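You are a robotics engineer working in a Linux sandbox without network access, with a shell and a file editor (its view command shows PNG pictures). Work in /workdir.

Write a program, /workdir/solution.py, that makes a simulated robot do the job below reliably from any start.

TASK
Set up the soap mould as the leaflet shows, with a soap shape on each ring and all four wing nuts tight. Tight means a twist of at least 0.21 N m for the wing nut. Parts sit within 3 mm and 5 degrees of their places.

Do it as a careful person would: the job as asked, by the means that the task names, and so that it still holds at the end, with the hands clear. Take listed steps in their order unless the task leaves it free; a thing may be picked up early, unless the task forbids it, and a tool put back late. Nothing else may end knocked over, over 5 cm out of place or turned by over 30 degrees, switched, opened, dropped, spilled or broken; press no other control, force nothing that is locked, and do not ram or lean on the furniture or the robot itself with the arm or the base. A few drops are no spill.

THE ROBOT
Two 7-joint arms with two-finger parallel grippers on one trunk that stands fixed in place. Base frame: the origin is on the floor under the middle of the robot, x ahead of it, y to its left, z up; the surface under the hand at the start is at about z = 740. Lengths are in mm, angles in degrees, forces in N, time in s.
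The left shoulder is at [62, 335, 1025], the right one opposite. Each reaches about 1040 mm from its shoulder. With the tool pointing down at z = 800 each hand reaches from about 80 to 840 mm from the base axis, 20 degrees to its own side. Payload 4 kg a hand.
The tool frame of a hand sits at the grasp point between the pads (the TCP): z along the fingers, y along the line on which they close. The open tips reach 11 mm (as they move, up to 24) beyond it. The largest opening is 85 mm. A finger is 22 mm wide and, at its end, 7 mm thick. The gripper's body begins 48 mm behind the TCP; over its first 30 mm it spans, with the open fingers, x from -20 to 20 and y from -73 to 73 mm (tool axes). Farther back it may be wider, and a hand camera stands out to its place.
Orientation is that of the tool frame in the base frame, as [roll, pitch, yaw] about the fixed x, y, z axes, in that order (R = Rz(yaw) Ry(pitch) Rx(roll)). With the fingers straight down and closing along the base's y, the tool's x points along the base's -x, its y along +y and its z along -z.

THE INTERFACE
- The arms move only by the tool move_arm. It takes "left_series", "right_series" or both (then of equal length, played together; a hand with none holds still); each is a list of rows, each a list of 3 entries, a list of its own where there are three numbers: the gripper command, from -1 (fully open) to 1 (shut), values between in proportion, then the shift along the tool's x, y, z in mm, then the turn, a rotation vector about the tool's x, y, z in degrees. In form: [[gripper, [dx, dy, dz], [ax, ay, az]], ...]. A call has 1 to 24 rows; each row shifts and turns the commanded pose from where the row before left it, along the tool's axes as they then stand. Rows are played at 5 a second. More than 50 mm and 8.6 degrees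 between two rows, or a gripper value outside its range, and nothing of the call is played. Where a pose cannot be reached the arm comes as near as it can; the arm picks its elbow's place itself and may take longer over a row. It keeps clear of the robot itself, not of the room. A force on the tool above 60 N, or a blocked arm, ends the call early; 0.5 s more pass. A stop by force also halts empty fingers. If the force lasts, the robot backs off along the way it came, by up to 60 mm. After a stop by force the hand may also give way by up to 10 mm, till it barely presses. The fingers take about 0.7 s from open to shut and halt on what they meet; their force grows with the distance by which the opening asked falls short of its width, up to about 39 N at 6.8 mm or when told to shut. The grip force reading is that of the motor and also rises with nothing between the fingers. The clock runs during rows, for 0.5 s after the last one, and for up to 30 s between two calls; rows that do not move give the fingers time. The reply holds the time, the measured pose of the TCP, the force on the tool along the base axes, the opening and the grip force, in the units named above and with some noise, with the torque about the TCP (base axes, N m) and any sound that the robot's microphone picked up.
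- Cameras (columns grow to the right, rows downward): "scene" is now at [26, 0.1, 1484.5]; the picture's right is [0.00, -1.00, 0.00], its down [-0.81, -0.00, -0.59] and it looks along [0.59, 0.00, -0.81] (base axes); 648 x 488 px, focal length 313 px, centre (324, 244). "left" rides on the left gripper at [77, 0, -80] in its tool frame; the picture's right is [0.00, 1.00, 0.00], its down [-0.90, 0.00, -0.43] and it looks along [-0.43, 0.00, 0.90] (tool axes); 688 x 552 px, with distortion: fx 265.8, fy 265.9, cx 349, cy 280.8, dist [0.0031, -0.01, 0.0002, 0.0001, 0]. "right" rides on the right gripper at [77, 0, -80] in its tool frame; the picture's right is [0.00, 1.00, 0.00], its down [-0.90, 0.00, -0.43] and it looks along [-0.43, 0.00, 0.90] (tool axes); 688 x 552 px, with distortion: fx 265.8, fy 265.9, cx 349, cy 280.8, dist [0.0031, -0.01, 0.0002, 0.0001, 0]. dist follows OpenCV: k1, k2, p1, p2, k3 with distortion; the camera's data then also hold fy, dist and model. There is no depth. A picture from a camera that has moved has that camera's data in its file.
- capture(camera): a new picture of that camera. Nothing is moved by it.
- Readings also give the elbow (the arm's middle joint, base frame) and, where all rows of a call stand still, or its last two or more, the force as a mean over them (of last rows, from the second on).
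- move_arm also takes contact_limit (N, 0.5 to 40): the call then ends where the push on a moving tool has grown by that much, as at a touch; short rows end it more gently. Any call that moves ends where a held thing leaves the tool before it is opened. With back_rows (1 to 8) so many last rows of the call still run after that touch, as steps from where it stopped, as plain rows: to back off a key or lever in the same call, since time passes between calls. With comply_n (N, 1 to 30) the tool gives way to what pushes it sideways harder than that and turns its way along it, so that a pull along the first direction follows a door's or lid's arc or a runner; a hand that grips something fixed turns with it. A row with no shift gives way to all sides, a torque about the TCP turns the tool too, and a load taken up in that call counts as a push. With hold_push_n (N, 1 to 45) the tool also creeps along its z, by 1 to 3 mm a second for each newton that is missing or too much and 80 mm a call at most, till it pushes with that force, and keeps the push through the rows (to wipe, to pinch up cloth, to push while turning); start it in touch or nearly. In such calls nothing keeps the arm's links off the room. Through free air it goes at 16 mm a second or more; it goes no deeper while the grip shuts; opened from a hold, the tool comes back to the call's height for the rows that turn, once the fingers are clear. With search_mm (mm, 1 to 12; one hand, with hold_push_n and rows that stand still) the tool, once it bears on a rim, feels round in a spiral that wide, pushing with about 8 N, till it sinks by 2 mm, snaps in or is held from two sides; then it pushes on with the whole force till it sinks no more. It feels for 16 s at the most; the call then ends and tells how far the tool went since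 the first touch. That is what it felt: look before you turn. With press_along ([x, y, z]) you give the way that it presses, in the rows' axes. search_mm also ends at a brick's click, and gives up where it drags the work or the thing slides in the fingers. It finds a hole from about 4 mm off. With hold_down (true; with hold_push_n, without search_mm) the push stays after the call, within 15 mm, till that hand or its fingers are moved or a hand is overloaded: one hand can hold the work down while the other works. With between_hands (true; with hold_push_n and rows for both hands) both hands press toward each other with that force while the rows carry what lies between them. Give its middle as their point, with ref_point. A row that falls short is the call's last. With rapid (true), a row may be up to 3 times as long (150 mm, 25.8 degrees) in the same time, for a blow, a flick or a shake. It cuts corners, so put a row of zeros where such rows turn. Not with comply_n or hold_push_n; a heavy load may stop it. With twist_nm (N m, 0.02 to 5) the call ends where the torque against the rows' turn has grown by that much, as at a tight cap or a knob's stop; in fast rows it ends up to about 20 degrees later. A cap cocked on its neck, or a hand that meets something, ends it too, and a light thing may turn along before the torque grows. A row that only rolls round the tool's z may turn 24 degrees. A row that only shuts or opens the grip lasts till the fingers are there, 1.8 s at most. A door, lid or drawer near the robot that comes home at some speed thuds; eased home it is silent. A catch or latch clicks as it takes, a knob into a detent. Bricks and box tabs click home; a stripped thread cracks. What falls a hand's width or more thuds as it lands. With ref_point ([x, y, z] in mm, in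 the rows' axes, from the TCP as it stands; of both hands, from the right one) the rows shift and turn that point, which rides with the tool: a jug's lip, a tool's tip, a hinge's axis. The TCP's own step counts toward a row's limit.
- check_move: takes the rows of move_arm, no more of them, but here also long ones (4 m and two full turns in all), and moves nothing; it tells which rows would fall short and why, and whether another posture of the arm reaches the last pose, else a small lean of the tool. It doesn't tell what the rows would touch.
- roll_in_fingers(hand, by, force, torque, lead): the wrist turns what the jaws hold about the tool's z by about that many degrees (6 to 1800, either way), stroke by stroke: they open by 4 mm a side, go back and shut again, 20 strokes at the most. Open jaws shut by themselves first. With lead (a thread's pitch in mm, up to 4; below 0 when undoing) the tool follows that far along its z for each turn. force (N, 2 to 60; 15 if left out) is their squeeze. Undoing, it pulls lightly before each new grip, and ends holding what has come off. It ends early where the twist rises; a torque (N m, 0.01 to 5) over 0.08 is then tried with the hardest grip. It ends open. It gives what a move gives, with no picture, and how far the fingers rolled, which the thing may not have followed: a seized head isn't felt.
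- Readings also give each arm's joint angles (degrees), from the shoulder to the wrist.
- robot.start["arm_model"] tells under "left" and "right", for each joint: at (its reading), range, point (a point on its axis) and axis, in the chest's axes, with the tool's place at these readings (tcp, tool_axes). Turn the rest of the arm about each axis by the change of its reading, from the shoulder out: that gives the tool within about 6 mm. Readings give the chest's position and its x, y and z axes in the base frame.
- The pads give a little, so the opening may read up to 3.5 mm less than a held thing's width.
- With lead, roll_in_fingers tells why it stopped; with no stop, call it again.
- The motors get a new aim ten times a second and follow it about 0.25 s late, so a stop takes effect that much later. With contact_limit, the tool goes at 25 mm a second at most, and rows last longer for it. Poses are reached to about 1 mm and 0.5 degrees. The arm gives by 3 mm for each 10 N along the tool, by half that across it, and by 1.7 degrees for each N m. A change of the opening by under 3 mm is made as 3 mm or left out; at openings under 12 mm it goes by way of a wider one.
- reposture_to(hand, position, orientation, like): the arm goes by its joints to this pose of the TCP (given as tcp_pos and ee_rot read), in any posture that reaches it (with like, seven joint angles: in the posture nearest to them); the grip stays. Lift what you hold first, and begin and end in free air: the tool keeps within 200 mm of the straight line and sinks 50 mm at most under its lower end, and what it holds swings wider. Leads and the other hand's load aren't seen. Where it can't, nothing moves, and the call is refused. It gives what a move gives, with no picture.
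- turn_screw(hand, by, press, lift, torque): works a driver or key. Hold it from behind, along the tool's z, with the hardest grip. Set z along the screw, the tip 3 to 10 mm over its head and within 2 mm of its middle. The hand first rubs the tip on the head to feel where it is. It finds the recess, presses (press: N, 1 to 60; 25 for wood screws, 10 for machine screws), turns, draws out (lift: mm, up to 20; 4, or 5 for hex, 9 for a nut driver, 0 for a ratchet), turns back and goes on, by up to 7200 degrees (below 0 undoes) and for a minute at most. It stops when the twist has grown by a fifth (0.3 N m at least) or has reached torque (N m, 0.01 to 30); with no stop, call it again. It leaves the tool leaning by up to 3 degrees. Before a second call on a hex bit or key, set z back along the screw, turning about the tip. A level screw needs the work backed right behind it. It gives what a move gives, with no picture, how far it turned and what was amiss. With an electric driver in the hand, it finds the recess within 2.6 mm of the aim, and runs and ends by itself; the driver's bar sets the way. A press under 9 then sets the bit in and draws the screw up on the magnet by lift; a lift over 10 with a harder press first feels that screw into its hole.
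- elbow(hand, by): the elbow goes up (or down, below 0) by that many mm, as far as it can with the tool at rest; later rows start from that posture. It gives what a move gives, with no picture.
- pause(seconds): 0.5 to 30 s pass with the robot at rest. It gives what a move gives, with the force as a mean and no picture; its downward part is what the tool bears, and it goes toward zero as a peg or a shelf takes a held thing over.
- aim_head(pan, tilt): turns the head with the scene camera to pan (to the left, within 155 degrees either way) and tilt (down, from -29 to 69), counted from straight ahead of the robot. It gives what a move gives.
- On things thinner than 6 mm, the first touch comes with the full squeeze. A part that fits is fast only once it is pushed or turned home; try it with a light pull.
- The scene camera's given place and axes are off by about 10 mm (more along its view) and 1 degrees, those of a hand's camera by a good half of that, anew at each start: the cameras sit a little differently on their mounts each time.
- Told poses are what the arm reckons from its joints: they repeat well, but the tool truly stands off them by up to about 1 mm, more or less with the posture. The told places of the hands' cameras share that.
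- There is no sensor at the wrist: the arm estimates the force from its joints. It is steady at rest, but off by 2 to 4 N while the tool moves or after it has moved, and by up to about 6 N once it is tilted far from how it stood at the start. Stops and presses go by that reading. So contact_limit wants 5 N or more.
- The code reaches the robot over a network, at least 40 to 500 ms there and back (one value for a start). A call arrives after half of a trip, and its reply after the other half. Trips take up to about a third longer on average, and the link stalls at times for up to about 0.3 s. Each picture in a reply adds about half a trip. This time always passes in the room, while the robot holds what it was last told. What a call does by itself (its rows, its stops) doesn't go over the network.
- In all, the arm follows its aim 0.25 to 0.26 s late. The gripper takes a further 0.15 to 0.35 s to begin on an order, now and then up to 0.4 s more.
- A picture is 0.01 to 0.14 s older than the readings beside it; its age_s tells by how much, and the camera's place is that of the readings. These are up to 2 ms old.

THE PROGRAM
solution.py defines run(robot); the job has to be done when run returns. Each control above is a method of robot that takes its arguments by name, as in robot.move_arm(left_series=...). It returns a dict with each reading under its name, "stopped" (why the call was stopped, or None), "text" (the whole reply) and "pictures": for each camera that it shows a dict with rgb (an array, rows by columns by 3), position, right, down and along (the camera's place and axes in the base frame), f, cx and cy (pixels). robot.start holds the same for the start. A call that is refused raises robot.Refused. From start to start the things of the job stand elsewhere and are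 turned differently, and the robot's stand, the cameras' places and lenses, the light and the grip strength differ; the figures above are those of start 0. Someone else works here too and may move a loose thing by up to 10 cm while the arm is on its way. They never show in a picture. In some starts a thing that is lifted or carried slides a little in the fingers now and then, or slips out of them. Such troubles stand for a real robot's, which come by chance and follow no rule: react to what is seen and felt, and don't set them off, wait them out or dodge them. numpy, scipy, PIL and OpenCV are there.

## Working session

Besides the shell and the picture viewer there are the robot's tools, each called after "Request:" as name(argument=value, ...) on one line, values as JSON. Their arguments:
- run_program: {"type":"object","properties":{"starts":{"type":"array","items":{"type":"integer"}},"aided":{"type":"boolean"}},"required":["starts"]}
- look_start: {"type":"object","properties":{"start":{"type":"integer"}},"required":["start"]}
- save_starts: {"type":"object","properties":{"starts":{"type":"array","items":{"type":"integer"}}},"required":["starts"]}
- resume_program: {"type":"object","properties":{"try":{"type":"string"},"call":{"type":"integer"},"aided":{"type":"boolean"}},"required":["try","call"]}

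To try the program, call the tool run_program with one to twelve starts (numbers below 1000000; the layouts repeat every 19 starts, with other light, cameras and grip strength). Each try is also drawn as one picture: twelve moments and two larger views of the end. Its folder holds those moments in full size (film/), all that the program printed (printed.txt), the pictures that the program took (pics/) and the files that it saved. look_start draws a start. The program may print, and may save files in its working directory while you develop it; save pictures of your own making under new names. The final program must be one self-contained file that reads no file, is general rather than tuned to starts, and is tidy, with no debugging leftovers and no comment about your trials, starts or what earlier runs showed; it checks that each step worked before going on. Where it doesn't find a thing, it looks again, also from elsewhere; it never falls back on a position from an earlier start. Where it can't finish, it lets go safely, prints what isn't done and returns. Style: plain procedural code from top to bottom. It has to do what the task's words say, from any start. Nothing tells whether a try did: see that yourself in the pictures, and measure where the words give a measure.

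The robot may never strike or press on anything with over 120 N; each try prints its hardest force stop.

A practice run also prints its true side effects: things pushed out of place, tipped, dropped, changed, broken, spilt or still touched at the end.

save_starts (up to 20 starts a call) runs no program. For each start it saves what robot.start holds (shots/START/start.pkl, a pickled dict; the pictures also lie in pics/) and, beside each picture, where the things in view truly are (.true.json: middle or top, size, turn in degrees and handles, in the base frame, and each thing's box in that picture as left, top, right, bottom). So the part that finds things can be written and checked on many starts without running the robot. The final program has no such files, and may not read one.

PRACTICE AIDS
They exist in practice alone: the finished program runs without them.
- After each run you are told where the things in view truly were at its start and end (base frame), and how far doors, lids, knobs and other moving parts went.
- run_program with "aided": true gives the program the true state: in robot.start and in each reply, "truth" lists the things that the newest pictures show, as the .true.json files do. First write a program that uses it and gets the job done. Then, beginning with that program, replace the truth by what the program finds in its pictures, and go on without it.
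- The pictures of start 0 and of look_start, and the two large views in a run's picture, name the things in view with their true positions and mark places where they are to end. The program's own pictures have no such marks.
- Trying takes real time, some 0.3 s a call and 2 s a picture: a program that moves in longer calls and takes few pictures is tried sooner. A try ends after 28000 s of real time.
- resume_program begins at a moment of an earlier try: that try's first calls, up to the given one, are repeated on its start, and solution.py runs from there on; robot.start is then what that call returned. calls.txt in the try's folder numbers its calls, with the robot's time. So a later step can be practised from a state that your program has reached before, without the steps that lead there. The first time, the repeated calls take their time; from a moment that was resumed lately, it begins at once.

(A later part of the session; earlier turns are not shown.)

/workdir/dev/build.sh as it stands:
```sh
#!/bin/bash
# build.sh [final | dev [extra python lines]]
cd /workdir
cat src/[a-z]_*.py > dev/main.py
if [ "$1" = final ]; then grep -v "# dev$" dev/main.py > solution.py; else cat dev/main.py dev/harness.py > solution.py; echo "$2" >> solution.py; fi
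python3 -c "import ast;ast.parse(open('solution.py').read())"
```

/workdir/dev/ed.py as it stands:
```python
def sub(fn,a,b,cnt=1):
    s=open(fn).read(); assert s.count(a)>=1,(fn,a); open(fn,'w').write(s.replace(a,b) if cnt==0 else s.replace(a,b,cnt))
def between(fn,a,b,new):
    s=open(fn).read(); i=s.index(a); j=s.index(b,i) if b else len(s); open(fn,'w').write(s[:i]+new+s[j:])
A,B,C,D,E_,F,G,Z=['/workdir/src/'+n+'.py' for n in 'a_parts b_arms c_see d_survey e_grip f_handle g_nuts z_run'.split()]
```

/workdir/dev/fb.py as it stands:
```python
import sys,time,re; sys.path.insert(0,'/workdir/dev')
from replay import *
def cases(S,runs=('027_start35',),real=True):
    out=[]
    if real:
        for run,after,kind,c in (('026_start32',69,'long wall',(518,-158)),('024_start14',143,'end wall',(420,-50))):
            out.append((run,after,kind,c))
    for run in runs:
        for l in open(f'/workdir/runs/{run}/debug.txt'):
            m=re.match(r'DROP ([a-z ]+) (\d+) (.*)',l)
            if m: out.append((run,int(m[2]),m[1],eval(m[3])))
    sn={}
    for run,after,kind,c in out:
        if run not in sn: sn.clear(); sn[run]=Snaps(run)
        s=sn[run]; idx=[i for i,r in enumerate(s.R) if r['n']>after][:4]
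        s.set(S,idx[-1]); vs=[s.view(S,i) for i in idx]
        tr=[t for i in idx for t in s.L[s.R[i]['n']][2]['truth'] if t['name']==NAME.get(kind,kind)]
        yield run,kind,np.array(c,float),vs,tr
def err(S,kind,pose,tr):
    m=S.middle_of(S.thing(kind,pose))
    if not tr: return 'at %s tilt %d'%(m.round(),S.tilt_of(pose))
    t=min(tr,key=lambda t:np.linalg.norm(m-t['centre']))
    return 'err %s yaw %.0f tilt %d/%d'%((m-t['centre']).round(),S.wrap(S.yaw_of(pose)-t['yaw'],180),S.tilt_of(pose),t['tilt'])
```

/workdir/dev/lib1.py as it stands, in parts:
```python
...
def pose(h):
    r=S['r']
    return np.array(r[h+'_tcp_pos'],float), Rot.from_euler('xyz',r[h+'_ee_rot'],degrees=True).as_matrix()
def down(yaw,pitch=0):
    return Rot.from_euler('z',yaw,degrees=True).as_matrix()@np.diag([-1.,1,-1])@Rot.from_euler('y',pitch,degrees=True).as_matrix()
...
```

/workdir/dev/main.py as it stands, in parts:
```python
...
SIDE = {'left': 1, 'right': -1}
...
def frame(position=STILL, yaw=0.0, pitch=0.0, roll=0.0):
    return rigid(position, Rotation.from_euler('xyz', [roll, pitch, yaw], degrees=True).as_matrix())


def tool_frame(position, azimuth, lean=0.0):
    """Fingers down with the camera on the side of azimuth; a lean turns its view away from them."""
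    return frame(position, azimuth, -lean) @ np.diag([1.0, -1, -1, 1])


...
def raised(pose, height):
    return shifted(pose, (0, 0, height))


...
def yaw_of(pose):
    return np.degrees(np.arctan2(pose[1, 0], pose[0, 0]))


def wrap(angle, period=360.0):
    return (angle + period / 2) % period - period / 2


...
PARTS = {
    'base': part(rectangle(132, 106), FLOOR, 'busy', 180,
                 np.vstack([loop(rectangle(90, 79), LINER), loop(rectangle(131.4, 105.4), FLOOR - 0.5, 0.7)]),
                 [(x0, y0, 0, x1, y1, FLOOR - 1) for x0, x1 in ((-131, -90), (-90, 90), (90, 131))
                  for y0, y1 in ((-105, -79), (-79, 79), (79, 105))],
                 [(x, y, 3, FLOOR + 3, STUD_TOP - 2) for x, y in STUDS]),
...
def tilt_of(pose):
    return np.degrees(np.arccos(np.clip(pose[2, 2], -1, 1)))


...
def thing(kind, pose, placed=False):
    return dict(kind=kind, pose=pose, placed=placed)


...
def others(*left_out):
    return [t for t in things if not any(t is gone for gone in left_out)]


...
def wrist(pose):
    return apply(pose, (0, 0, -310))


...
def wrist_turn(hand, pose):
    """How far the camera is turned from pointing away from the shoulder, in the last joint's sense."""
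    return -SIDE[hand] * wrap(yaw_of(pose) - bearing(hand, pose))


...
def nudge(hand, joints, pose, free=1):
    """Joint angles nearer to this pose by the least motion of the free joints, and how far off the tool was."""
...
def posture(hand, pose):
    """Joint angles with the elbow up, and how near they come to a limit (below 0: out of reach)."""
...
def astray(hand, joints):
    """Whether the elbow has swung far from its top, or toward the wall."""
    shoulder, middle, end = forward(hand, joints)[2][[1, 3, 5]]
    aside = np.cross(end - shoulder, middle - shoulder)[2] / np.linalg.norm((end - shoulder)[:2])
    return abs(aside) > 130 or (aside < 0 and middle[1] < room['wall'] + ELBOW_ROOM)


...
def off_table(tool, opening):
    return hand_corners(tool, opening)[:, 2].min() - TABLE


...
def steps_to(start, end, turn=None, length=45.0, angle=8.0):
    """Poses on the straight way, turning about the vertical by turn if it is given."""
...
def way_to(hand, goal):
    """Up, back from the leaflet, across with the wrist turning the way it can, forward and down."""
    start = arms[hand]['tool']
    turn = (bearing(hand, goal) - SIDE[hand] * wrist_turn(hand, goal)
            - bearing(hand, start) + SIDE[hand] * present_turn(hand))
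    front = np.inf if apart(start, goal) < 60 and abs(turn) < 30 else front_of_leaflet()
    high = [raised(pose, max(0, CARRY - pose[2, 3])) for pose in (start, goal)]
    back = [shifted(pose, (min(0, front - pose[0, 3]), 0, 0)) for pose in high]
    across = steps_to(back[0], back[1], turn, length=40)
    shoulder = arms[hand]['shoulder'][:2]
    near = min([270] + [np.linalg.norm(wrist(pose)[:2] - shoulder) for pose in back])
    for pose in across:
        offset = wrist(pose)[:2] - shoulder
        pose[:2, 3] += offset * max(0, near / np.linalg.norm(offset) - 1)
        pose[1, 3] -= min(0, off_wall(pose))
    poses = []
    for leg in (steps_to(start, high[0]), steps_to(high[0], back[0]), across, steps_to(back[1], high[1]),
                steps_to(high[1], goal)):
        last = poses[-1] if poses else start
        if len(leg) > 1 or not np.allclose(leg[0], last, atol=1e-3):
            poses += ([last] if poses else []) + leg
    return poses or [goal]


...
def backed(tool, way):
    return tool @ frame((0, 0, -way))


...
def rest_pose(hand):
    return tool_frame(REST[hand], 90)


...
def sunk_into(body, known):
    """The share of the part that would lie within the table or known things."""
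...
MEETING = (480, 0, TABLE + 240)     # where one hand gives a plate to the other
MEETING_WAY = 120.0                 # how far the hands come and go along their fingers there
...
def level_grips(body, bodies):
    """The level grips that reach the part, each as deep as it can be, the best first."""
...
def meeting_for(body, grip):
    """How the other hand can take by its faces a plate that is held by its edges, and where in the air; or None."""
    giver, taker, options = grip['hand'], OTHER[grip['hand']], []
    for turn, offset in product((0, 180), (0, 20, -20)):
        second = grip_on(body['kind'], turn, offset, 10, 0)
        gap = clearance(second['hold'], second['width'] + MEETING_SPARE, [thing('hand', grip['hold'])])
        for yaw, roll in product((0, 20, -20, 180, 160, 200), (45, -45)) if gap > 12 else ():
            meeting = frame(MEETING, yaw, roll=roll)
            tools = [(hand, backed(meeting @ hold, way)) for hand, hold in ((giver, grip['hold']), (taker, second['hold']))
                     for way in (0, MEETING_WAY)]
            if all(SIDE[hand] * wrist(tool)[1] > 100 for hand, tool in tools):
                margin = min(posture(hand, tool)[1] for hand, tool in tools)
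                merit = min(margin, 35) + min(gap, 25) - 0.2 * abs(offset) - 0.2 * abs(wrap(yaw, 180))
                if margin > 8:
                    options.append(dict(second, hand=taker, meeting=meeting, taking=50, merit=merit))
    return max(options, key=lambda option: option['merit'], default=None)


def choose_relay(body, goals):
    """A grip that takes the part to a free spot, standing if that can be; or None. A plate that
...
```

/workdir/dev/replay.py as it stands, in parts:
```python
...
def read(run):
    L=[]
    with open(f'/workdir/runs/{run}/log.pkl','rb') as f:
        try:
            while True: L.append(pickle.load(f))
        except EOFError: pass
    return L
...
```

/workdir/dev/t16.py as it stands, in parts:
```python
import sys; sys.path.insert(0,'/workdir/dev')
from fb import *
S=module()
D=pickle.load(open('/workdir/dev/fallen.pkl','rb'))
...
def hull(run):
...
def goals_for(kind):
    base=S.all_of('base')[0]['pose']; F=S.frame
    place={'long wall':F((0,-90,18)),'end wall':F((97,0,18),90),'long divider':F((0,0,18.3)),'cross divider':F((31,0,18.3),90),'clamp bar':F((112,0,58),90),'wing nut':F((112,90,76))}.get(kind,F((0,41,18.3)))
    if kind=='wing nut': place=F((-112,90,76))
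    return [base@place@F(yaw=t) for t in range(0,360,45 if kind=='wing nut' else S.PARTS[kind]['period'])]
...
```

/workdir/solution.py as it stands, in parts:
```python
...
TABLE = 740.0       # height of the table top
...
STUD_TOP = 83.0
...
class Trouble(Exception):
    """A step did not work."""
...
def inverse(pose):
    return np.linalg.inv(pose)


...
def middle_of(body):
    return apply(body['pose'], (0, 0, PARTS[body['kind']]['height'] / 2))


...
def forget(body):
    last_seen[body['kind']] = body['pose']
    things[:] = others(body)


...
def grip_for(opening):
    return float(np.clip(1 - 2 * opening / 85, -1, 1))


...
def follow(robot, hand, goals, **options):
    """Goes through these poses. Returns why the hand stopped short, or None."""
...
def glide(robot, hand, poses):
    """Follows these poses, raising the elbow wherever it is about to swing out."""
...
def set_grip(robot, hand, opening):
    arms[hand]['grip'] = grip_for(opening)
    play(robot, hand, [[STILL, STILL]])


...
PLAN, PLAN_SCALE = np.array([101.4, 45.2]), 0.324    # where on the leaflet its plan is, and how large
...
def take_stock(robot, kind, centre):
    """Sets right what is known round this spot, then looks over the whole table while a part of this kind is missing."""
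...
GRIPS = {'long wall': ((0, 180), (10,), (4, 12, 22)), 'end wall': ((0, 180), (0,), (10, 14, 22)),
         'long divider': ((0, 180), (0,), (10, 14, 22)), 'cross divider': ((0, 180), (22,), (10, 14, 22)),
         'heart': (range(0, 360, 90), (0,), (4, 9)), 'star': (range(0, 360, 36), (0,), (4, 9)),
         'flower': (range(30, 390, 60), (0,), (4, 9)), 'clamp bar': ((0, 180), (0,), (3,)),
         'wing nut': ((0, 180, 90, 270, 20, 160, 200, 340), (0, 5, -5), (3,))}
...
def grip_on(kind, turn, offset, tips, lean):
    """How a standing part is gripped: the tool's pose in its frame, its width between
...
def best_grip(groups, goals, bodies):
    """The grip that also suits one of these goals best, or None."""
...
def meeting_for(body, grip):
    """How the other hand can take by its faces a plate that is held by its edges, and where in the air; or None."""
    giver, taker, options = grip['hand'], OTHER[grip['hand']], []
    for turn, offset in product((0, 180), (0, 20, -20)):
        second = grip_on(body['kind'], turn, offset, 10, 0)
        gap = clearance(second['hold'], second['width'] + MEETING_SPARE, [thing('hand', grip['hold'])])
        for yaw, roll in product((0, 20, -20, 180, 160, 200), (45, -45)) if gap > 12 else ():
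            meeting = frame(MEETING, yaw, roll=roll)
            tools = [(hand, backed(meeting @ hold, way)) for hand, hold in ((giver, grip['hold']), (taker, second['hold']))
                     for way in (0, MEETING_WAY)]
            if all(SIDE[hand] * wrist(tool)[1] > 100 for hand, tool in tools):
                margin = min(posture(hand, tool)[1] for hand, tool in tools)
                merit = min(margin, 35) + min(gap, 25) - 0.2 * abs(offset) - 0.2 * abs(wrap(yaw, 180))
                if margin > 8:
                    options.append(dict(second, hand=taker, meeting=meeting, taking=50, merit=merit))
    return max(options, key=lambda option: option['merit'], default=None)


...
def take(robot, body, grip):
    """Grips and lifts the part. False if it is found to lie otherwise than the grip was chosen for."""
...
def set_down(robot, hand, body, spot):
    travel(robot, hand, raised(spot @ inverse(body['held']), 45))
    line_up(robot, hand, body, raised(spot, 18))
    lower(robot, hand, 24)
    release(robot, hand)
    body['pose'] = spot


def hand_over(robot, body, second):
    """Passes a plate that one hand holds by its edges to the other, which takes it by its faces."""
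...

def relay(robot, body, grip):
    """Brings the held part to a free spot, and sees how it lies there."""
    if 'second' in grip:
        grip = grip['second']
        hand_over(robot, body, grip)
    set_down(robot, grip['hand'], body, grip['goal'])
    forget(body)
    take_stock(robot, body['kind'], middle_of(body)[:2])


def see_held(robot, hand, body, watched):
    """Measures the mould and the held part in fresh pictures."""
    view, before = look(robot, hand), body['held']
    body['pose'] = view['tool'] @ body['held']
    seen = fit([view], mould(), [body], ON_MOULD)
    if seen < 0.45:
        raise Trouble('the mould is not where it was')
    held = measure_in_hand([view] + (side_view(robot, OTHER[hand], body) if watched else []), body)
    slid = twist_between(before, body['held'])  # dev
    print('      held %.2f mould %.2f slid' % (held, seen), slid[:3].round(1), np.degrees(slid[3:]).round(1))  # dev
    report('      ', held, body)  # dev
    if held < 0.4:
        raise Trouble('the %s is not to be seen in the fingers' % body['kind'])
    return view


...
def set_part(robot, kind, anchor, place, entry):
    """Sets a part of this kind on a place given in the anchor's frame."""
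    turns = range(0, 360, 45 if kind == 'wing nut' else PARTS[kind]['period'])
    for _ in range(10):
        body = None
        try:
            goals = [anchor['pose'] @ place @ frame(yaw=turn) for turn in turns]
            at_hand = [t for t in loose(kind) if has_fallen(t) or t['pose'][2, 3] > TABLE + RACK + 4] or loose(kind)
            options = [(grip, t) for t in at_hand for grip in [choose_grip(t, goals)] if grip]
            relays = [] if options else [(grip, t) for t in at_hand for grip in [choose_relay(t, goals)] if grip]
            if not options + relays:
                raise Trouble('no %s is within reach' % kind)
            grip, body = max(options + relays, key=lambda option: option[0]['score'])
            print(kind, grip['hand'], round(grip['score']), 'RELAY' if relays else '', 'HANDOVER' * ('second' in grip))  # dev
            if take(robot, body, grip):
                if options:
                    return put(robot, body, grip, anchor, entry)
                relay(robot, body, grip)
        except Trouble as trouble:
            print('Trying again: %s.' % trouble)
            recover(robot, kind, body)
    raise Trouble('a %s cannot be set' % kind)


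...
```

View /workdir/runs/028_start14/film.png

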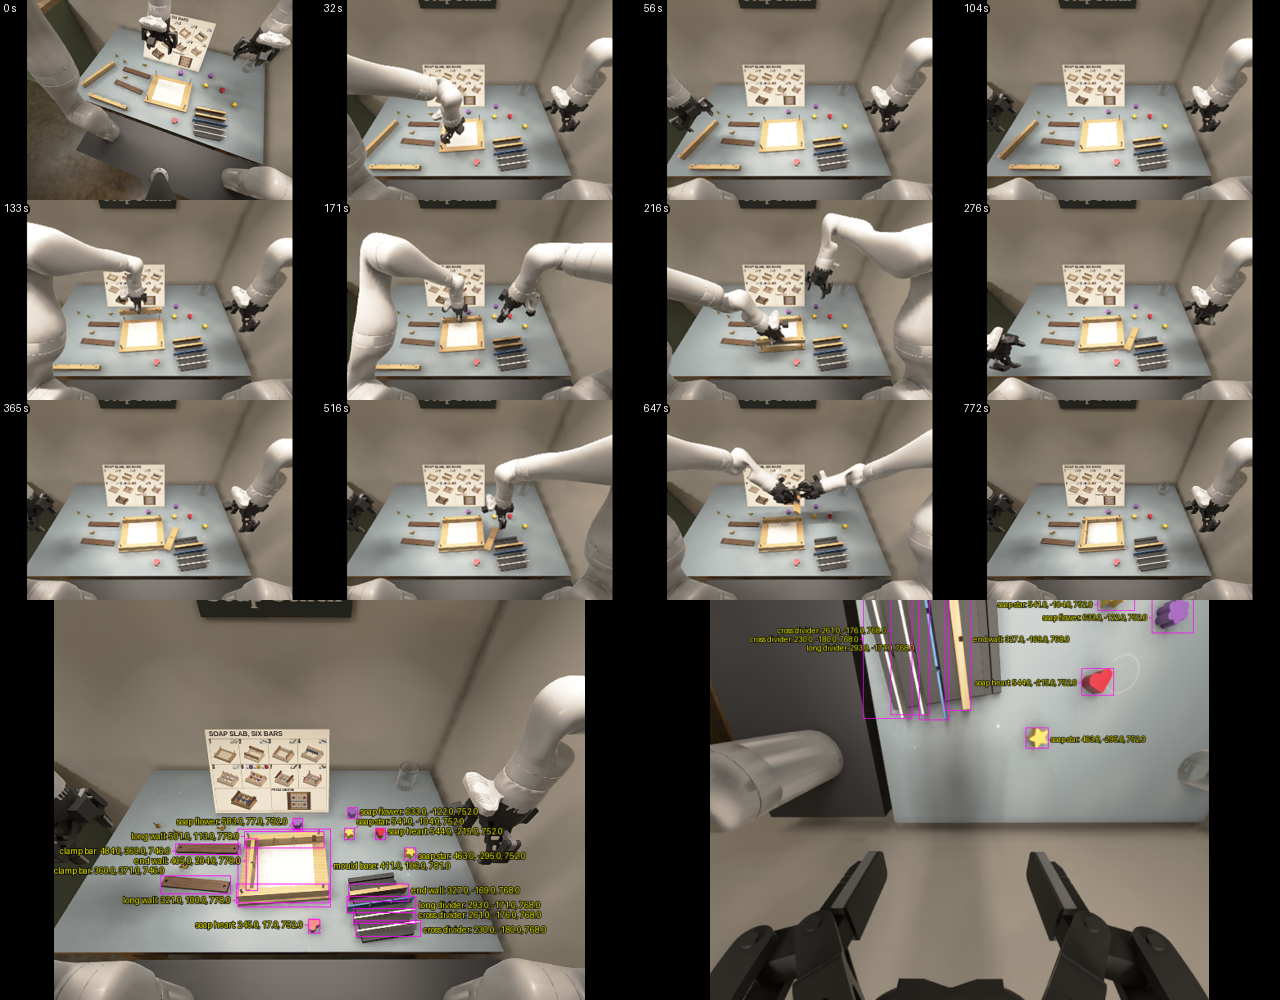

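```bash
cd /workdir; cat > /tmp/e2.py <<'EOF'
exec(open('/workdir/dev/ed.py').read())
sub(B,'''    """Up, back from the leaflet, across with the wrist turning the way it can, forward and down."""''',
'''    """Up, back from the leaflet and out of a steep lean, across with the wrist turning the way it can, and down."""''')
sub(B,"""    across = steps_to(back[0], back[1], turn, length=40)
""","""    back = [pose if tilt_of(pose) > 140 else tool_frame(pose[:3, 3], yaw_of(pose)) for pose in back]
    across = steps_to(back[0], back[1], turn, length=40)
""")
between(E_,"        for yaw, roll in product((0, 20, -20, 180, 160, 200)","    return max(options, key=lambda option: option['merit'], default=None)","""        for yaw, roll in product((0, 15, -15, 30, -30, 180, 165, 195, 150, 210), (45, -45)) if gap > 12 else ():
            meeting = frame(MEETING, yaw, roll=roll)
            tools = [(hand, backed(meeting @ hold, way)) for way in (0, MEETING_WAY)
                     for hand, hold in ((giver, grip['hold']), (taker, second['hold']))]
            if all(SIDE[hand] * wrist(tool)[1] > 100 and abs(wrist_turn(hand, tool)) < 135 for hand, tool in tools):
                margin = min(posture(hand, tool)[1] for hand, tool in tools)
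                merit = min(margin, 35) + min(gap, 25) - 0.2 * abs(offset) - 0.2 * abs(wrap(yaw, 180))
                if margin > 10:
                    options.append(dict(second, hand=taker, meeting=meeting, taking=50, merit=merit))
""")
EOF
python3 /tmp/e2.py; dev/build.sh dev "VERBOSE=True"
cat > dev/t17.py <<'EOF'
# simulate joint paths of handovers for plates lying anywhere
import sys; sys.path.insert(0,'/workdir/dev')
from t16 import *
rng=np.random.default_rng(int(sys.argv[1]))
def sim(hand,goal):
    a=S.arms[hand]; j=a['joints']; lim=np.array(a['model']['range']); worst=999; wj=0
    for p in S.way_to(hand,goal):
        for _ in range(3): j,e=S.nudge(hand,j,p)
        if S.astray(hand,j):
            k,m=S.posture(hand,p); k[6]=j[6]+S.wrap(k[6]-j[6]); j=k
        m=np.minimum(j-lim[:,0],lim[:,1]-j)
        if m.min()<worst: worst,wj=m.min(),m.argmin()+1
    a['joints']=j; a['tool']=goal
    return '%d(j%d)'%(worst,wj)
def put(hand,pose): S.arms[hand]['tool']=pose; S.arms[hand]['joints']=S.posture(hand,pose)[0]
run,kind,things,arms,room=D[1]
print(np.array(arms['left']['model']['range']).tolist())
for trial in range(12):
    S.things[:]=[t for t in things[:-1]]; S.arms.update(arms); S.room.update(room); S.room['table']=hull(run)
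    kind=rng.choice(['long wall','end wall','long divider','cross divider'])
    while True:
        half=S.PARTS[kind]['top'][:,1].max()
        b=S.thing(kind,S.frame((rng.uniform(250,600),rng.uniform(-300,500),740+half),rng.uniform(0,360),roll=rng.choice([90,-90])))
        if S.sunk_into(b,S.things)==0: break
    S.things.append(b); t0=time.time()
    g=S.choose_relay(b,goals_for(kind))
    if not g or 'second' not in g: print(kind,b['pose'][:2,3].round(),'NONE' if not g else 'plain relay',len(S.level_grips(b,S.others(b))),flush=True); continue
    s=g['second']; giver,taker=g['hand'],s['hand']
    put(giver,S.raised(b['pose']@g['hold'],20)); put(taker,S.rest_pose(taker))
    out=[sim(giver,s['meeting']@g['hold']),sim(taker,S.backed(s['meeting']@s['hold'],120))]
    put(giver,S.backed(s['meeting']@g['hold'],120)); put(taker,s['meeting']@s['hold'])
    out+=[sim(giver,S.rest_pose(giver)),sim(taker,S.raised(s['goal']@s['hold'],45))]
    print(kind,b['pose'][:2,3].round(),giver,'yaw',round(S.yaw_of(s['meeting'])),'tips %.1f'%S.off_table(b['pose']@g['hold'],g['width']),out,'%.0fs'%(time.time()-t0),flush=True)
EOF
(OMP_NUM_THREADS=1 python3 dev/t17.py 1 > /tmp/o1 2>&1 & OMP_NUM_THREADS=1 python3 dev/t17.py 2 > /tmp/o2 2>&1; wait); cat /tmp/o1 /tmp/o2
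```

```text
[[-175.0, 175.0], [-126.0, 126.0], [-175.0, 175.0], [2.0, 145.0], [-175.0, 175.0], [-117.0, 117.0], [-175.0, 175.0]]
end wall [ 583. -185.] right yaw 0 tips 0.5 ['31(j6)', '29(j6)', '21(j6)', '12(j4)'] 4s
long wall [252. 217.] right yaw 180 tips 0.5 ['36(j4)', '27(j6)', '31(j6)', '6(j4)'] 5s
end wall [560. 228.] left yaw 180 tips 0.5 ['37(j4)', '28(j6)', '31(j6)', '38(j6)'] 4s
long divider [534. -27.] left yaw 180 tips 0.7 ['32(j4)', '29(j6)', '31(j6)', '38(j4)'] 3s
cross divider [590. 320.] left yaw 180 tips 0.7 ['31(j6)', '29(j6)', '21(j6)', '39(j4)'] 3s
cross divider [294. 287.] left yaw 165 tips 0.7 ['10(j4)', '31(j6)', '32(j6)', '38(j4)'] 3s
cross divider [ 516. -279.] right yaw 180 tips 0.7 ['34(j6)', '30(j6)', '24(j6)', '41(j6)'] 3s
end wall [ 417. -198.] right yaw 180 tips 0.5 ['35(j4)', '27(j6)', '31(j6)', '38(j6)'] 3s
long wall [273. 472.] left yaw 30 tips 0.5 ['20(j4)', '16(j6)', '27(j4)', '32(j6)'] 5s
cross divider [ 469. -143.] right yaw 180 tips 0.7 ['33(j6)', '30(j6)', '24(j6)', '41(j6)'] 3s
end wall [588. 253.] left yaw -15 tips 0.5 ['34(j4)', '30(j6)', '31(j6)', '38(j4)'] 4s
cross divider [ 398. -280.] right yaw 0 tips 0.7 ['11(j4)', '29(j6)', '31(j4)', '32(j4)'] 3s
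[[-175.0, 175.0], [-126.0, 126.0], [-175.0, 175.0], [2.0, 145.0], [-175.0, 175.0], [-117.0, 117.0], [-175.0, 175.0]]
cross divider [472. 474.] left yaw 0 tips 0.7 ['37(j4)', '28(j6)', '30(j6)', '38(j4)'] 3s
end wall [268. 481.] left yaw -165 tips 0.5 ['25(j4)', '29(j6)', '25(j6)', '39(j4)'] 4s
cross divider [567. 237.] left yaw 0 tips 0.7 ['37(j4)', '28(j6)', '30(j6)', '38(j4)'] 3s
end wall [589. 455.] left yaw 0 tips 0.5 ['34(j6)', '30(j6)', '24(j6)', '39(j4)'] 4s
long divider [ 562. -107.] right yaw 0 tips 0.7 ['36(j4)', '27(j6)', '30(j6)', '38(j6)'] 3s
end wall [449. 468.] left yaw 0 tips 0.5 ['36(j4)', '28(j6)', '31(j6)', '38(j4)'] 4s
long divider [ 587. -289.] right yaw 0 tips 0.7 ['33(j6)', '30(j6)', '24(j6)', '41(j6)'] 4s
long divider [568. -84.] right yaw 0 tips 0.7 ['30(j6)', '29(j6)', '21(j6)', '29(j4)'] 3s
long wall [596. 471.] left yaw 180 tips 0.5 ['27(j7)', '28(j6)', '31(j6)', '38(j4)'] 5s
end wall [ 422. -244.] right yaw 180 tips 0.5 ['31(j4)', '30(j6)', '24(j6)', '41(j6)'] 3s
end wall [255. 426.] left yaw 15 tips 0.5 ['22(j4)', '29(j6)', '23(j6)', '39(j4)'] 4s
end wall [582. 391.] left yaw 180 tips 0.5 ['37(j4)', '28(j6)', '31(j6)', '38(j6)'] 4s
```

```bash
cd /workdir; cat > /tmp/e3.py <<'EOF'
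exec(open('/workdir/dev/ed.py').read())
sub(E_,"""    for turn, offset in product((0, 180), (0, 20, -20)):
        second = grip_on(body['kind'], turn, offset, 10, 0)
""","""    for turn, offset in product((0, 180), (0, 20, -20)):
        second = grip_on(body['kind'], turn, GRIPS[body['kind']][1][0] + offset, 10, 0)
""")
sub(E_,"min(gap, 25) - 0.2 * abs(offset)","min(gap, 25) - 0.6 * abs(offset)")
between(F,"def relay(robot, body, grip):","def see_held",'''def relay(robot, body, grip):
    """Brings the held part to a free spot, and sees how it lies there."""
    set_down(robot, grip['hand'], body, grip['goal'])
    forget(body)
    take_stock(robot, body['kind'], middle_of(body)[:2])


''')
sub(F,"""            if take(robot, body, grip):
                if options:
                    return put(robot, body, grip, anchor, entry)
                relay(robot, body, grip)
""","""            if not take(robot, body, grip):
                continue
            direct = grip if options else None
            if 'second' in grip:
                grip = grip['second']
                hand_over(robot, body, grip)
                direct = best_grip([[grip]], goals, others(body))
            if direct:
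                return put(robot, body, direct, anchor, entry)
            relay(robot, body, grip)
""")
EOF
python3 /tmp/e3.py
cat > dev/drop2.py <<'EOF'

# ======== forced drops
_travel=travel; _put=put; DROPS={}
def put(robot,body,grip,anchor,entry):
    if not DROPS:
        seed=int(abs(robot.start['left_tcp_pos'][0]*1000+robot.start['right_tcp_pos'][1]*77)); rng=np.random.default_rng(seed)
        DROPS.update(rng=rng,n=0,at={int(rng.integers(1,3)),int(rng.integers(3,5)),int(rng.integers(5,20))}); print('DROP PLAN',DROPS['at'])
    if not body.get('counted'): DROPS['n']+=1
    if DROPS['n'] in DROPS['at']:
        DROPS['at'].discard(DROPS['n']); DROPS['n']-=1; hand=grip['hand']
        high=max(entry+40,TABLE+STUD_TOP+35-grip['goal'][2,3])
        way=way_to(hand,raised(grip['goal']@inverse(body['held']),high))
        k=max(1,int(len(way)*DROPS['rng'].uniform(0.15,1.0))); glide(robot,hand,way[:k])
        arms[hand]['grip']=grip_for(arms[hand]['width']+25); rest=way[k:k+2] or [arms[hand]['tool']]
        follow(robot,hand,[p for q in [rest[0]] for p in steps_to(arms[hand]['tool'],q,length=12)])
        set_grip(robot,hand,0); print('RELAY-TEST drop',body['kind'],robot.n,round(k/len(way),2))
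        raise Trouble('dropped')
    return _put(robot,body,grip,anchor,entry)
EOF
dev/build.sh dev "VERBOSE=True"; cat dev/drop2.py >> solution.py; python3 -c "import ast;ast.parse(open('solution.py').read())"; sed -i 's/\[-900:\]/[-1100:]/' solution.py
```

```text
(no output)
```

Request:
run_program(starts=[40,44,46,50,53,54], aided=true)

```text
start 40: the program ran to its end; ended at 1112 s after 636 calls; force stops 0; side effects: none; picture: runs/029_start40/film.png
truly, at the start (base frame, mm): mould base middle [371.0, -52.0, 781.0], turned 0.0 degrees; long divider middle [356.0, -270.0, 768.0], turned -90.0 degrees; long wall middle [276.0, 232.0, 760.0], turned -83.0 degrees; end wall middle [554.0, -235.0, 760.0], turned -150.0 degrees; cross divider middle [292.0, -270.0, 768.0], turned -90.0 degrees; clamp bar middle [404.0, 313.0, 746.0], turned 92.0 degrees; long wall middle [342.0, 331.0, 760.0], turned 90.0 degrees; end wall middle [428.0, -270.0, 768.0], turned -90.0 degrees; cross divider middle [324.0, -270.0, 768.0], turned -90.0 degrees; clamp bar middle [494.0, 335.0, 746.0], turned -110.0 degrees; soap heart middle [557.0, -35.0, 752.0], turned 69.0 degrees; soap star middle [608.0, -395.0, 752.0], turned -17.0 degrees; soap flower middle [565.0, -141.0, 752.0], turned -28.0 degrees; soap flower middle [698.0, -335.0, 752.0], turned -76.0 degrees; soap star middle [522.0, -349.0, 752.0], turned 11.0 degrees; soap heart middle [633.0, -76.0, 752.0], turned 48.0 degrees
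truly, at the end (base frame, mm): mould base middle [371.0, -52.0, 781.0], turned 0.0 degrees; long divider middle [373.0, -53.0, 778.0], turned -180.0 degrees; long wall middle [372.0, -142.0, 778.0], turned 0.0 degrees; end wall middle [469.0, -53.0, 778.0], turned 90.0 degrees; cross divider middle [294.0, -273.0, 768.0], turned -91.0 degrees; clamp bar middle [404.0, 313.0, 746.0], turned 92.0 degrees; long wall middle [371.0, 38.0, 778.0], turned -180.0 degrees; end wall middle [275.0, -53.0, 778.0], turned -90.0 degrees; cross divider middle [415.0, -67.0, 800.0], turned -88.0 degrees; clamp bar middle [494.0, 335.0, 746.0], turned -110.0 degrees; soap heart middle [557.0, -35.0, 752.0], turned 69.0 degrees; soap star middle [608.0, -395.0, 752.0], turned -17.0 degrees; soap flower middle [565.0, -141.0, 752.0], turned -28.0 degrees; soap flower middle [698.0, -335.0, 752.0], turned -76.0 degrees; soap star middle [522.0, -349.0, 752.0], turned 11.0 degrees; soap heart middle [633.0, -76.0, 752.0], turned 48.0 degrees
RELAY-TEST drop long wall 104 0.25
Trying again: dropped.
long wall left 38 RELAY HANDOVER
RELAY-TEST drop end wall 190 0.47
Trying again: dropped.
end wall right 51 RELAY HANDOVER
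Trying again: the cross divider is not to be seen in the fingers.
RELAY-TEST drop cross divider 394 0.89
Trying again: dropped.
Trying again: the cross divider does not go home.
Trying again: the cross divider does not go home.
Giving up: a cross divider cannot be set.
Not done: 2 x clamp bar to set, 2 x cross divider to set, 2 x heart to set, 2 x flower to set, 2 x star to set, 4 x wing nut to set, 4 x wing nut to t

start 44: the program ran to its end; ended at 1349 s after 820 calls; force stops 0; side effects: none; picture: runs/029_start44/film.png
truly, at the start (base frame, mm): mould base middle [434.0, 100.0, 781.0], turned -178.0 degrees; long divider middle [356.0, -220.0, 768.0], turned -90.0 degrees; long wall middle [299.0, 391.0, 760.0], turned -90.0 degrees; end wall middle [255.0, -192.0, 760.0], turned -90.0 degrees; cross divider middle [292.0, -220.0, 768.0], turned -90.0 degrees; clamp bar middle [417.0, 347.0, 746.0], turned 88.0 degrees; long wall middle [368.0, 400.0, 760.0], turned 90.0 degrees; end wall middle [465.0, -165.0, 760.0], turned 92.0 degrees; cross divider middle [324.0, -220.0, 768.0], turned -90.0 degrees; clamp bar middle [471.0, 360.0, 746.0], turned -90.0 degrees; soap heart middle [627.0, -60.0, 752.0], turned -165.0 degrees; soap star middle [574.0, -315.0, 752.0], turned 157.0 degrees; soap flower middle [540.0, -135.0, 752.0], turned 161.0 degrees; soap flower middle [588.0, -380.0, 752.0], turned -129.0 degrees; soap star middle [602.0, -122.0, 752.0], turned 157.0 degrees; soap heart middle [566.0, -215.0, 752.0], turned -28.0 degrees
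truly, at the end (base frame, mm): mould base middle [435.0, 100.0, 781.0], turned -178.0 degrees; long divider middle [435.0, 101.0, 778.0], turned -178.0 degrees; long wall middle [431.0, 191.0, 778.0], turned -178.0 degrees; end wall middle [338.0, 98.0, 778.0], turned -88.0 degrees; cross divider middle [404.0, 100.0, 778.0], turned 92.0 degrees; clamp bar middle [417.0, 347.0, 746.0], turned 88.0 degrees; long wall middle [437.0, 10.0, 778.0], turned 2.0 degrees; end wall middle [532.0, 104.0, 778.0], turned 92.0 degrees; cross divider middle [465.0, 102.0, 778.0], turned 92.0 degrees; clamp bar middle [471.0, 360.0, 746.0], turned -90.0 degrees; soap heart middle [495.0, 143.0, 770.0], turned -178.0 degrees; soap star middle [432.0, 140.0, 770.0], turned 110.0 degrees; soap flower middle [509.0, 58.0, 773.0], turned -70.0 degrees; soap flower middle [372.0, 140.0, 770.0], turned -178.0 degrees; soap star middle [435.0, 58.0, 770.0], turned 146.0 degrees; soap heart middle [374.0, 58.0, 770.0], turned 1.0 degrees
RELAY-TEST drop long wall 67 0.81
Trying again: dropped.
RELAY-TEST drop end wall 184 0.5
Trying again: dropped.
end wall right 191 RELAY 
RELAY-TEST drop flower 623 0.75
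Trying again: dropped.
Trying again: no flower is within reach.
Trying again: no flower is within reach.
Trying again: no flower is within reach.
Trying again: no flower is within reach.
Trying again: no flower is within reach.
Trying again: no flower is within reach.
Trying again: no flower is within reach.
Trying again: no flower is within reach.
Trying again: no flower is within reach.
Giving up: a flower cannot be set.
Not done: 2 x clamp bar to set, 1 x flower to set, 4 x wing nut to set, 4 x wing nut to tighten.

start 46: the program ran to its end; ended at 2422 s after 1237 calls; force stops 0; side effects: none; picture: runs/029_start46/film.png
truly, at the start (base frame, mm): mould base middle [400.0, 7.0, 781.0], turned -176.0 degrees; long divider middle [342.0, -246.0, 768.0], turned -89.0 degrees; long wall middle [304.0, 311.0, 760.0], turned 89.0 degrees; end wall middle [454.0, -438.0, 760.0], turned 170.0 degrees; cross divider middle [278.0, -247.0, 768.0], turned -89.0 degrees; clamp bar middle [415.0, 279.0, 746.0], turned -94.0 degrees; long wall middle [348.0, 313.0, 760.0], turned 93.0 degrees; end wall middle [414.0, -245.0, 768.0], turned -89.0 degrees; cross divider middle [310.0, -246.0, 768.0], turned -89.0 degrees; clamp bar middle [475.0, 248.0, 746.0], turned -92.0 degrees; soap heart middle [584.0, -60.0, 752.0], turned -163.0 degrees; soap star middle [538.0, -303.0, 752.0], turned -101.0 degrees; soap flower middle [519.0, -194.0, 752.0], turned 123.0 degrees; soap flower middle [597.0, -402.0, 752.0], turned -90.0 degrees; soap star middle [614.0, -176.0, 752.0], turned 175.0 degrees; soap heart middle [603.0, -119.0, 752.0], turned 89.0 degrees
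truly, at the end (base frame, mm): mould base middle [400.0, 7.0, 781.0], turned -176.0 degrees; long divider middle [401.0, 8.0, 778.0], turned -176.0 degrees; long wall middle [395.0, 97.0, 778.0], turned -176.0 degrees; end wall middle [497.0, 14.0, 778.0], turned 94.0 degrees; cross divider middle [370.0, 6.0, 778.0], turned 94.0 degrees; clamp bar middle [289.0, -1.0, 804.0], turned -86.0 degrees; long wall middle [406.0, -83.0, 778.0], turned 4.0 degrees; end wall middle [303.0, 1.0, 778.0], turned -86.0 degrees; cross divider middle [431.0, 9.0, 778.0], turned -86.0 degrees; clamp bar middle [512.0, 14.0, 804.0], turned -86.0 degrees; soap heart middle [341.0, -38.0, 770.0], turned 4.0 degrees; soap star middle [398.0, 47.0, 770.0], turned -177.0 degrees; soap flower middle [337.0, 45.0, 770.0], turned 4.0 degrees; soap flower middle [465.0, -29.0, 770.0], turned -56.0 degrees; soap star middle [405.0, -33.0, 770.0], turned -68.0 degrees; soap heart middle [460.0, 52.0, 770.0], turned -176.0 degrees
RELAY-TEST drop long wall 68 0.69
Trying again: dropped.
RELAY-TEST drop end wall 223 0.4
Trying again: dropped.
end wall right 51 RELAY HANDOVER
RELAY-TEST drop flower 572 0.44
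Trying again: dropped.
Trying again: the wing nut has not stayed in its place.
wing nut left 175 RELAY 
Done: the mould is set up and its nuts are tight.

start 50: the program ran to its end; ended at 857 s after 422 calls; force stops 0; side effects: none; picture: runs/029_start50/film.png
truly, at the start (base frame, mm): mould base middle [514.0, -20.0, 781.0], turned -96.0 degrees; long divider middle [440.0, -323.0, 768.0], turned -92.0 degrees; long wall middle [345.0, 337.0, 760.0], turned -93.0 degrees; end wall middle [588.0, -497.0, 760.0], turned -169.0 degrees; cross divider middle [376.0, -320.0, 768.0], turned -92.0 degrees; clamp bar middle [449.0, 321.0, 746.0], turned 89.0 degrees; long wall middle [395.0, 275.0, 760.0], turned 90.0 degrees; end wall middle [512.0, -325.0, 768.0], turned -92.0 degrees; cross divider middle [408.0, -321.0, 768.0], turned -92.0 degrees; clamp bar middle [504.0, 251.0, 746.0], turned -89.0 degrees; soap heart middle [570.0, -216.0, 752.0], turned -83.0 degrees; soap star middle [494.0, -204.0, 752.0], turned 169.0 degrees; soap flower middle [639.0, -238.0, 752.0], turned -129.0 degrees; soap flower middle [673.0, -404.0, 752.0], turned -11.0 degrees; soap star middle [336.0, -179.0, 752.0], turned -49.0 degrees; soap heart middle [332.0, -55.0, 752.0], turned 8.0 degrees
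truly, at the end (base frame, mm): mould base middle [514.0, -20.0, 781.0], turned -96.0 degrees; long divider middle [439.0, -322.0, 768.0], turned -92.0 degrees; long wall middle [425.0, -10.0, 778.0], turned -96.0 degrees; end wall middle [525.0, 77.0, 778.0], turned 174.0 degrees; cross divider middle [376.0, -320.0, 768.0], turned -92.0 degrees; clamp bar middle [449.0, 321.0, 746.0], turned 89.0 degrees; long wall middle [604.0, -29.0, 778.0], turned 84.0 degrees; end wall middle [468.0, -326.0, 764.0], turned -92.0 degrees; cross divider middle [408.0, -321.0, 768.0], turned -92.0 degrees; clamp bar middle [504.0, 251.0, 746.0], turned -89.0 degrees; soap heart middle [570.0, -216.0, 752.0], turned -83.0 degrees; soap star middle [494.0, -204.0, 752.0], turned 169.0 degrees; soap flower middle [639.0, -238.0, 752.0], turned -129.0 degrees; soap flower middle [673.0, -404.0, 752.0], turned -11.0 degrees; soap star middle [336.0, -179.0, 752.0], turned -49.0 degrees; soap heart middle [332.0, -55.0, 752.0], turned 8.0 degrees
RELAY-TEST drop long wall 110 0.15
Trying again: dropped.
RELAY-TEST drop end wall 225 0.14
Trying again: dropped.
Trying again: no end wall is within reach.
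Trying again: no end wall is within reach.
Trying again: no end wall is within reach.
Trying again: no end wall is within reach.
Trying again: no end wall is within reach.
Trying again: no end wall is within reach.
Trying again: no end wall is within reach.
Trying again: no end wall is within reach.
Trying again: no end wall is within reach.
Giving up: a end wall cannot be set.
Not done: 2 x clamp bar to set, 1 x end wall to set, 1 x long divider to set, 2 x cross divider to set, 2 x heart to set, 2 x flower to set, 2 x star

start 53: the program ran to its end; ended at 2133 s after 1122 calls; force stops 0; side effects: none; picture: runs/029_start53/film.png
truly, at the start (base frame, mm): mould base middle [445.0, 78.0, 781.0], turned -89.0 degrees; long divider middle [350.0, -185.0, 768.0], turned -90.0 degrees; long wall middle [295.0, 372.0, 760.0], turned -90.0 degrees; end wall middle [384.0, -185.0, 768.0], turned -90.0 degrees; cross divider middle [286.0, -184.0, 768.0], turned -90.0 degrees; clamp bar middle [420.0, 358.0, 746.0], turned -92.0 degrees; long wall middle [362.0, 360.0, 760.0], turned 91.0 degrees; end wall middle [551.0, -149.0, 760.0], turned -168.0 degrees; cross divider middle [318.0, -184.0, 768.0], turned -90.0 degrees; clamp bar middle [491.0, 407.0, 746.0], turned -92.0 degrees; soap heart middle [524.0, -293.0, 752.0], turned -76.0 degrees; soap star middle [494.0, -364.0, 752.0], turned -7.0 degrees; soap flower middle [275.0, 31.0, 752.0], turned -9.0 degrees; soap flower middle [641.0, -260.0, 752.0], turned 76.0 degrees; soap star middle [552.0, -228.0, 752.0], turned 128.0 degrees; soap heart middle [600.0, 137.0, 752.0], turned -136.0 degrees
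truly, at the end (base frame, mm): mould base middle [445.0, 78.0, 781.0], turned -89.0 degrees; long divider middle [350.0, -185.0, 768.0], turned -90.0 degrees; long wall middle [354.0, 78.0, 778.0], turned -89.0 degrees; end wall middle [384.0, -185.0, 768.0], turned -90.0 degrees; cross divider middle [286.0, -184.0, 768.0], turned -90.0 degrees; clamp bar middle [420.0, 358.0, 746.0], turned -92.0 degrees; long wall middle [536.0, 80.0, 778.0], turned 91.0 degrees; end wall middle [487.0, 57.0, 778.0], turned 104.0 degrees; cross divider middle [318.0, -184.0, 768.0], turned -90.0 degrees; clamp bar middle [491.0, 407.0, 746.0], turned -92.0 degrees; soap heart middle [524.0, -293.0, 752.0], turned -76.0 degrees; soap star middle [494.0, -364.0, 752.0], turned -7.0 degrees; soap flower middle [265.0, 30.0, 752.0], turned -2.0 degrees; soap flower middle [641.0, -260.0, 752.0], turned 76.0 degrees; soap star middle [552.0, -228.0, 752.0], turned 128.0 degrees; soap heart middle [600.0, 137.0, 752.0], turned -136.0 degrees
RELAY-TEST drop long wall 106 0.92
Trying again: dropped.
long wall right 29 RELAY HANDOVER
RELAY-TEST drop end wall 190 0.62
Trying again: dropped.
end wall left 191 RELAY 
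Trying again: the end wall does not go home.
Trying again: the end wall does not go home.
RELAY-TEST drop end wall 494 0.65
Trying again: dropped.
Trying again: the end wall does not go home.
Trying again: the end wall does not go home.
Trying again: the end wall does not go home.
Trying again: the end wall does not go home.
Trying again: the end wall does not go home.
Giving up: a end wall cannot be set.
Not done: 2 x clamp bar to set, 2 x end wall to set, 1 x long divider to set, 2 x cross divider to set, 2 x heart to set, 2 x flower to set, 2 x star

start 54: the program ran to its end; ended at 136 s after 65 calls; force stops 0; side effects: none; picture: runs/029_start54/film.png
truly, at the start (base frame, mm): mould base middle [507.0, 101.0, 781.0], turned -16.0 degrees; long divider middle [435.0, -206.0, 768.0], turned -93.0 degrees; long wall middle [397.0, 416.0, 760.0], turned -87.0 degrees; end wall middle [469.0, -208.0, 768.0], turned -93.0 degrees; cross divider middle [371.0, -203.0, 768.0], turned -93.0 degrees; clamp bar middle [502.0, 459.0, 746.0], turned -81.0 degrees; long wall middle [445.0, 425.0, 760.0], turned 90.0 degrees; end wall middle [507.0, -209.0, 768.0], turned -93.0 degrees; cross divider middle [403.0, -205.0, 768.0], turned -93.0 degrees; clamp bar middle [572.0, 405.0, 746.0], turned -88.0 degrees; soap heart middle [645.0, -277.0, 752.0], turned -8.0 degrees; soap star middle [775.0, -110.0, 752.0], turned -40.0 degrees; soap flower middle [631.0, -377.0, 752.0], turned -36.0 degrees; soap flower middle [644.0, -206.0, 752.0], turned -165.0 degrees; soap star middle [702.0, -183.0, 752.0], turned -158.0 degrees; soap heart middle [571.0, -109.0, 752.0], turned 66.0 degrees
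truly, at the end (base frame, mm): mould base middle [507.0, 101.0, 781.0], turned -16.0 degrees; long divider middle [435.0, -206.0, 768.0], turned -93.0 degrees; long wall middle [397.0, 416.0, 760.0], turned -87.0 degrees; end wall middle [469.0, -208.0, 768.0], turned -93.0 degrees; cross divider middle [371.0, -203.0, 768.0], turned -93.0 degrees; clamp bar middle [502.0, 459.0, 746.0], turned -81.0 degrees; long wall middle [445.0, 425.0, 760.0], turned 90.0 degrees; end wall middle [507.0, -209.0, 768.0], turned -93.0 degrees; cross divider middle [403.0, -205.0, 768.0], turned -93.0 degrees; clamp bar middle [572.0, 405.0, 746.0], turned -88.0 degrees; soap heart middle [645.0, -277.0, 752.0], turned -8.0 degrees; soap star middle [775.0, -110.0, 752.0], turned -40.0 degrees; soap flower middle [631.0, -377.0, 752.0], turned -36.0 degrees; soap flower middle [644.0, -206.0, 752.0], turned -165.0 degrees; soap star middle [702.0, -183.0, 752.0], turned -158.0 degrees; soap heart middle [571.0, -109.0, 752.0], turned 66.0 degrees
Giving up: the leaflet cannot be read.
Not done: 2 x long wall to set, 2 x clamp bar to set, 2 x end wall to set, 1 x long divider to set, 2 x cross divider to set, 2 x heart to set, 2 x fl
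```

```bash
cd /workdir; grep -v pause runs/029_start54/debug.txt | cut -c1-200 | tail -50; ls runs/029_start54/pics | tail -8
```

```text
      left camera calibrated to 0.20 mm
  # 28 move_arm left {} t 55.7 [345.9, 443.8, 1016.1] [179.9, -0.5, 67.0] w 85.1 F [0.3, -0.3, 1.1] M [0.22, 0.13, -0.13]  []
  # 29 move_arm left {} t 57.0 [330.3, 480.1, 1030.2] [180.0, -0.4, 90.0] w 85.1 F [0.5, -0.3, 0.6] M [0.25, 0.07, -0.06]  []
  # 30 move_arm right {} t 58.2 [380.7, -325.7, 1052.8] [180.0, 14.7, 89.9] w 85.1 F [-1.1, 1.2, -1.3] M [-0.34, -0.04, 0.01]  []
  # 33 move_arm right {} t 61.2 [450.2, -268.4, 1024.4] [-179.8, -4.8, 90.1] w 85.1 F [-0.6, 0.1, -1.0] M [0.18, -0.36, -0.04]  []
  # 36 move_arm right {} t 64.8 [450.4, -49.5, 1022.3] [-179.9, -4.7, 90.0] w 85.1 F [2.2, 0.1, 0.2] M [-0.05, 0.3, -0.01]  []
  # 39 move_arm right {} t 68.3 [469.6, 38.9, 891.3] [-179.8, -4.9, 134.2] w 85.1 F [-0.1, -0.5, -1.2] M [0.16, 0.03, 0.13]  []
  # 42 move_arm right {} t 71.7 [568.9, 135.2, 911.6] [-179.9, -5.0, 134.0] w 85.1 F [-1.0, -1.3, -2.3] M [0.27, -0.28, 0.21]  []
  # 45 move_arm right {} t 76.9 [450.6, 130.4, 881.0] [-179.9, -5.1, 44.2] w 85.1 F [0.2, -0.2, -2.4] M [0.22, -0.08, -0.13]  []
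  # 48 move_arm right {} t 82.0 [456.1, 80.0, 901.3] [-179.7, -4.9, -46.1] w 85.1 F [0.7, -0.5, -1.9] M [0.26, 0.19, -0.04]  []
      base from camera 0.98
      base from camera 0.98
      base from camera 0.97
      base from camera 0.99
      right camera calibrated to 0.23 mm
      base from camera 0.98
      base from camera 0.98
      base from camera 0.97
      base from camera 0.98
      right camera calibrated to 0.23 mm
      found 0.84 long wall 0.94 err [-0.8  0.1  0. ] 0.1 tilt 0.0/0
      found 0.81 long wall 0.97 err [-0.7 -0.3 -0. ] -0.3 tilt 0.0/0
      found 0.88 clamp bar 0.98 err [-0.2  0.4 -0. ] -0.3 tilt 0.0/0
      found 0.88 clamp bar 0.96 err [-0.5 -0.2  0. ] 0.3 tilt 0.0/0
      found 0.77 end wall 0.94 err [-0.2  0.3 -0. ] 0.4 tilt 0.0/0
      found 0.74 end wall 0.89 err [0. 1. 0.] 0.3 tilt 0.0/0
      found 0.70 long divider 0.92 err [-0.   0.1 -0. ] 0.3 tilt 0.0/0
      found 0.46 cross divider 0.88 err [0.1 0.1 0. ] 0.4 tilt 0.0/0
      found 0.43 cross divider 0.85 err [ 0.   0.8 -0. ] 0.4 tilt 0.0/0
      found 0.73 heart 0.91 err [-0.3  1.  -0. ] 0.1 tilt 0.0/0
      found 0.71 heart 0.86 err [-0.5  0.3 -0. ] 1.4 tilt 0.0/0
      found 0.73 flower 0.85 err [-1.   0.4 -0. ] 0.6 tilt 0.0/0
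      found 0.72 flower 0.88 err [-0.7  0.3 -0. ] -0.5 tilt 0.0/0
      found 0.73 star 0.91 err [-1.2  2.2 -0. ] 0.2 tilt 0.0/0
      found 0.64 star 0.85 err [-1.6 -0.2 -0. ] -0.5 tilt 0.0/0
      found 0.77 wing nut 0.82 at [346.2 490.9 749. ] 36.8
      found 0.76 wing nut 0.90 at [695.2 243.8 749. ] 13.6
      found 0.71 wing nut 0.85 at [710.7 310.4 749. ] 85.0
      found 0.68 wing nut 0.77 at [706.9 539.  749. ] 80.2
  # 51 move_arm right {} t 103.2 [330.8, -334.5, 1032.6] [180.0, 0.2, 90.1] w 85.1 F [-0.9, -0.7, -2.9] M [0.17, 0.01, -0.01]  []
  # 52 move_arm left {} t 108.9 [713.7, 183.7, 889.4] [179.8, -0.3, -94.2] w 85.1 F [-1.5, -0.7, 0.9] M [0.07, -0.22, 0.09]  []
  # 53 move_arm left {} t 110.5 [733.4, 184.4, 873.7] [-179.9, 0.1, -94.1] w 85.1 F [-1.0, 0.0, 1.2] M [0.03, -0.03, -0.03]  []
  # 56 move_arm left {} t 117.7 [690.1, 106.0, 889.7] [179.8, 0.1, 62.8] w 85.1 F [-1.1, 0.1, 1.5] M [0.03, -0.3, 0.1]  []
  # 57 move_arm left {} t 119.4 [687.6, 93.8, 874.0] [-179.7, 0.0, 85.8] w 85.1 F [-0.1, 0.1, 1.9] M [0.18, 0.11, -0.06]  []
  # 60 move_arm left {} t 126.7 [693.5, 183.2, 890.8] [-179.7, -0.2, -86.6] w 85.1 F [-0.5, -0.3, 1.5] M [0.23, -0.17, 0.03]  []
  # 61 move_arm left {} t 128.0 [694.1, 187.3, 872.4] [179.8, 0.2, -93.7] w 85.1 F [-0.2, -0.9, 1.7] M [0.32, 0.07, 0.11]  []
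Giving up: the leaflet cannot be read.
  # 64 move_arm left {} t 135.4 [345.0, 466.9, 1023.7] [179.7, 0.2, 82.1] w 85.1 F [1.4, -1.1, 1.7] M [0.41, 0.28, 0.09]  []
  # 65 move_arm left {} t 136.4 [330.4, 480.5, 1030.1] [-180.0, -0.3, 90.1] w 85.1 F [1.5, -1.0, 1.5] M [0.27, 0.15, -0.09]  []
Not done: 2 x long wall to set, 2 x clamp bar to set, 2 x end wall to set, 1 x long divider to set, 2 x cross divider to set, 2 x heart to set, 2 x flower to set, 2 x star to set, 4 x wing nut to set,
062_right.json
062_right.png
069_left.json
069_left.png
074_left.json
074_left.png
079_left.json
079_left.png
```

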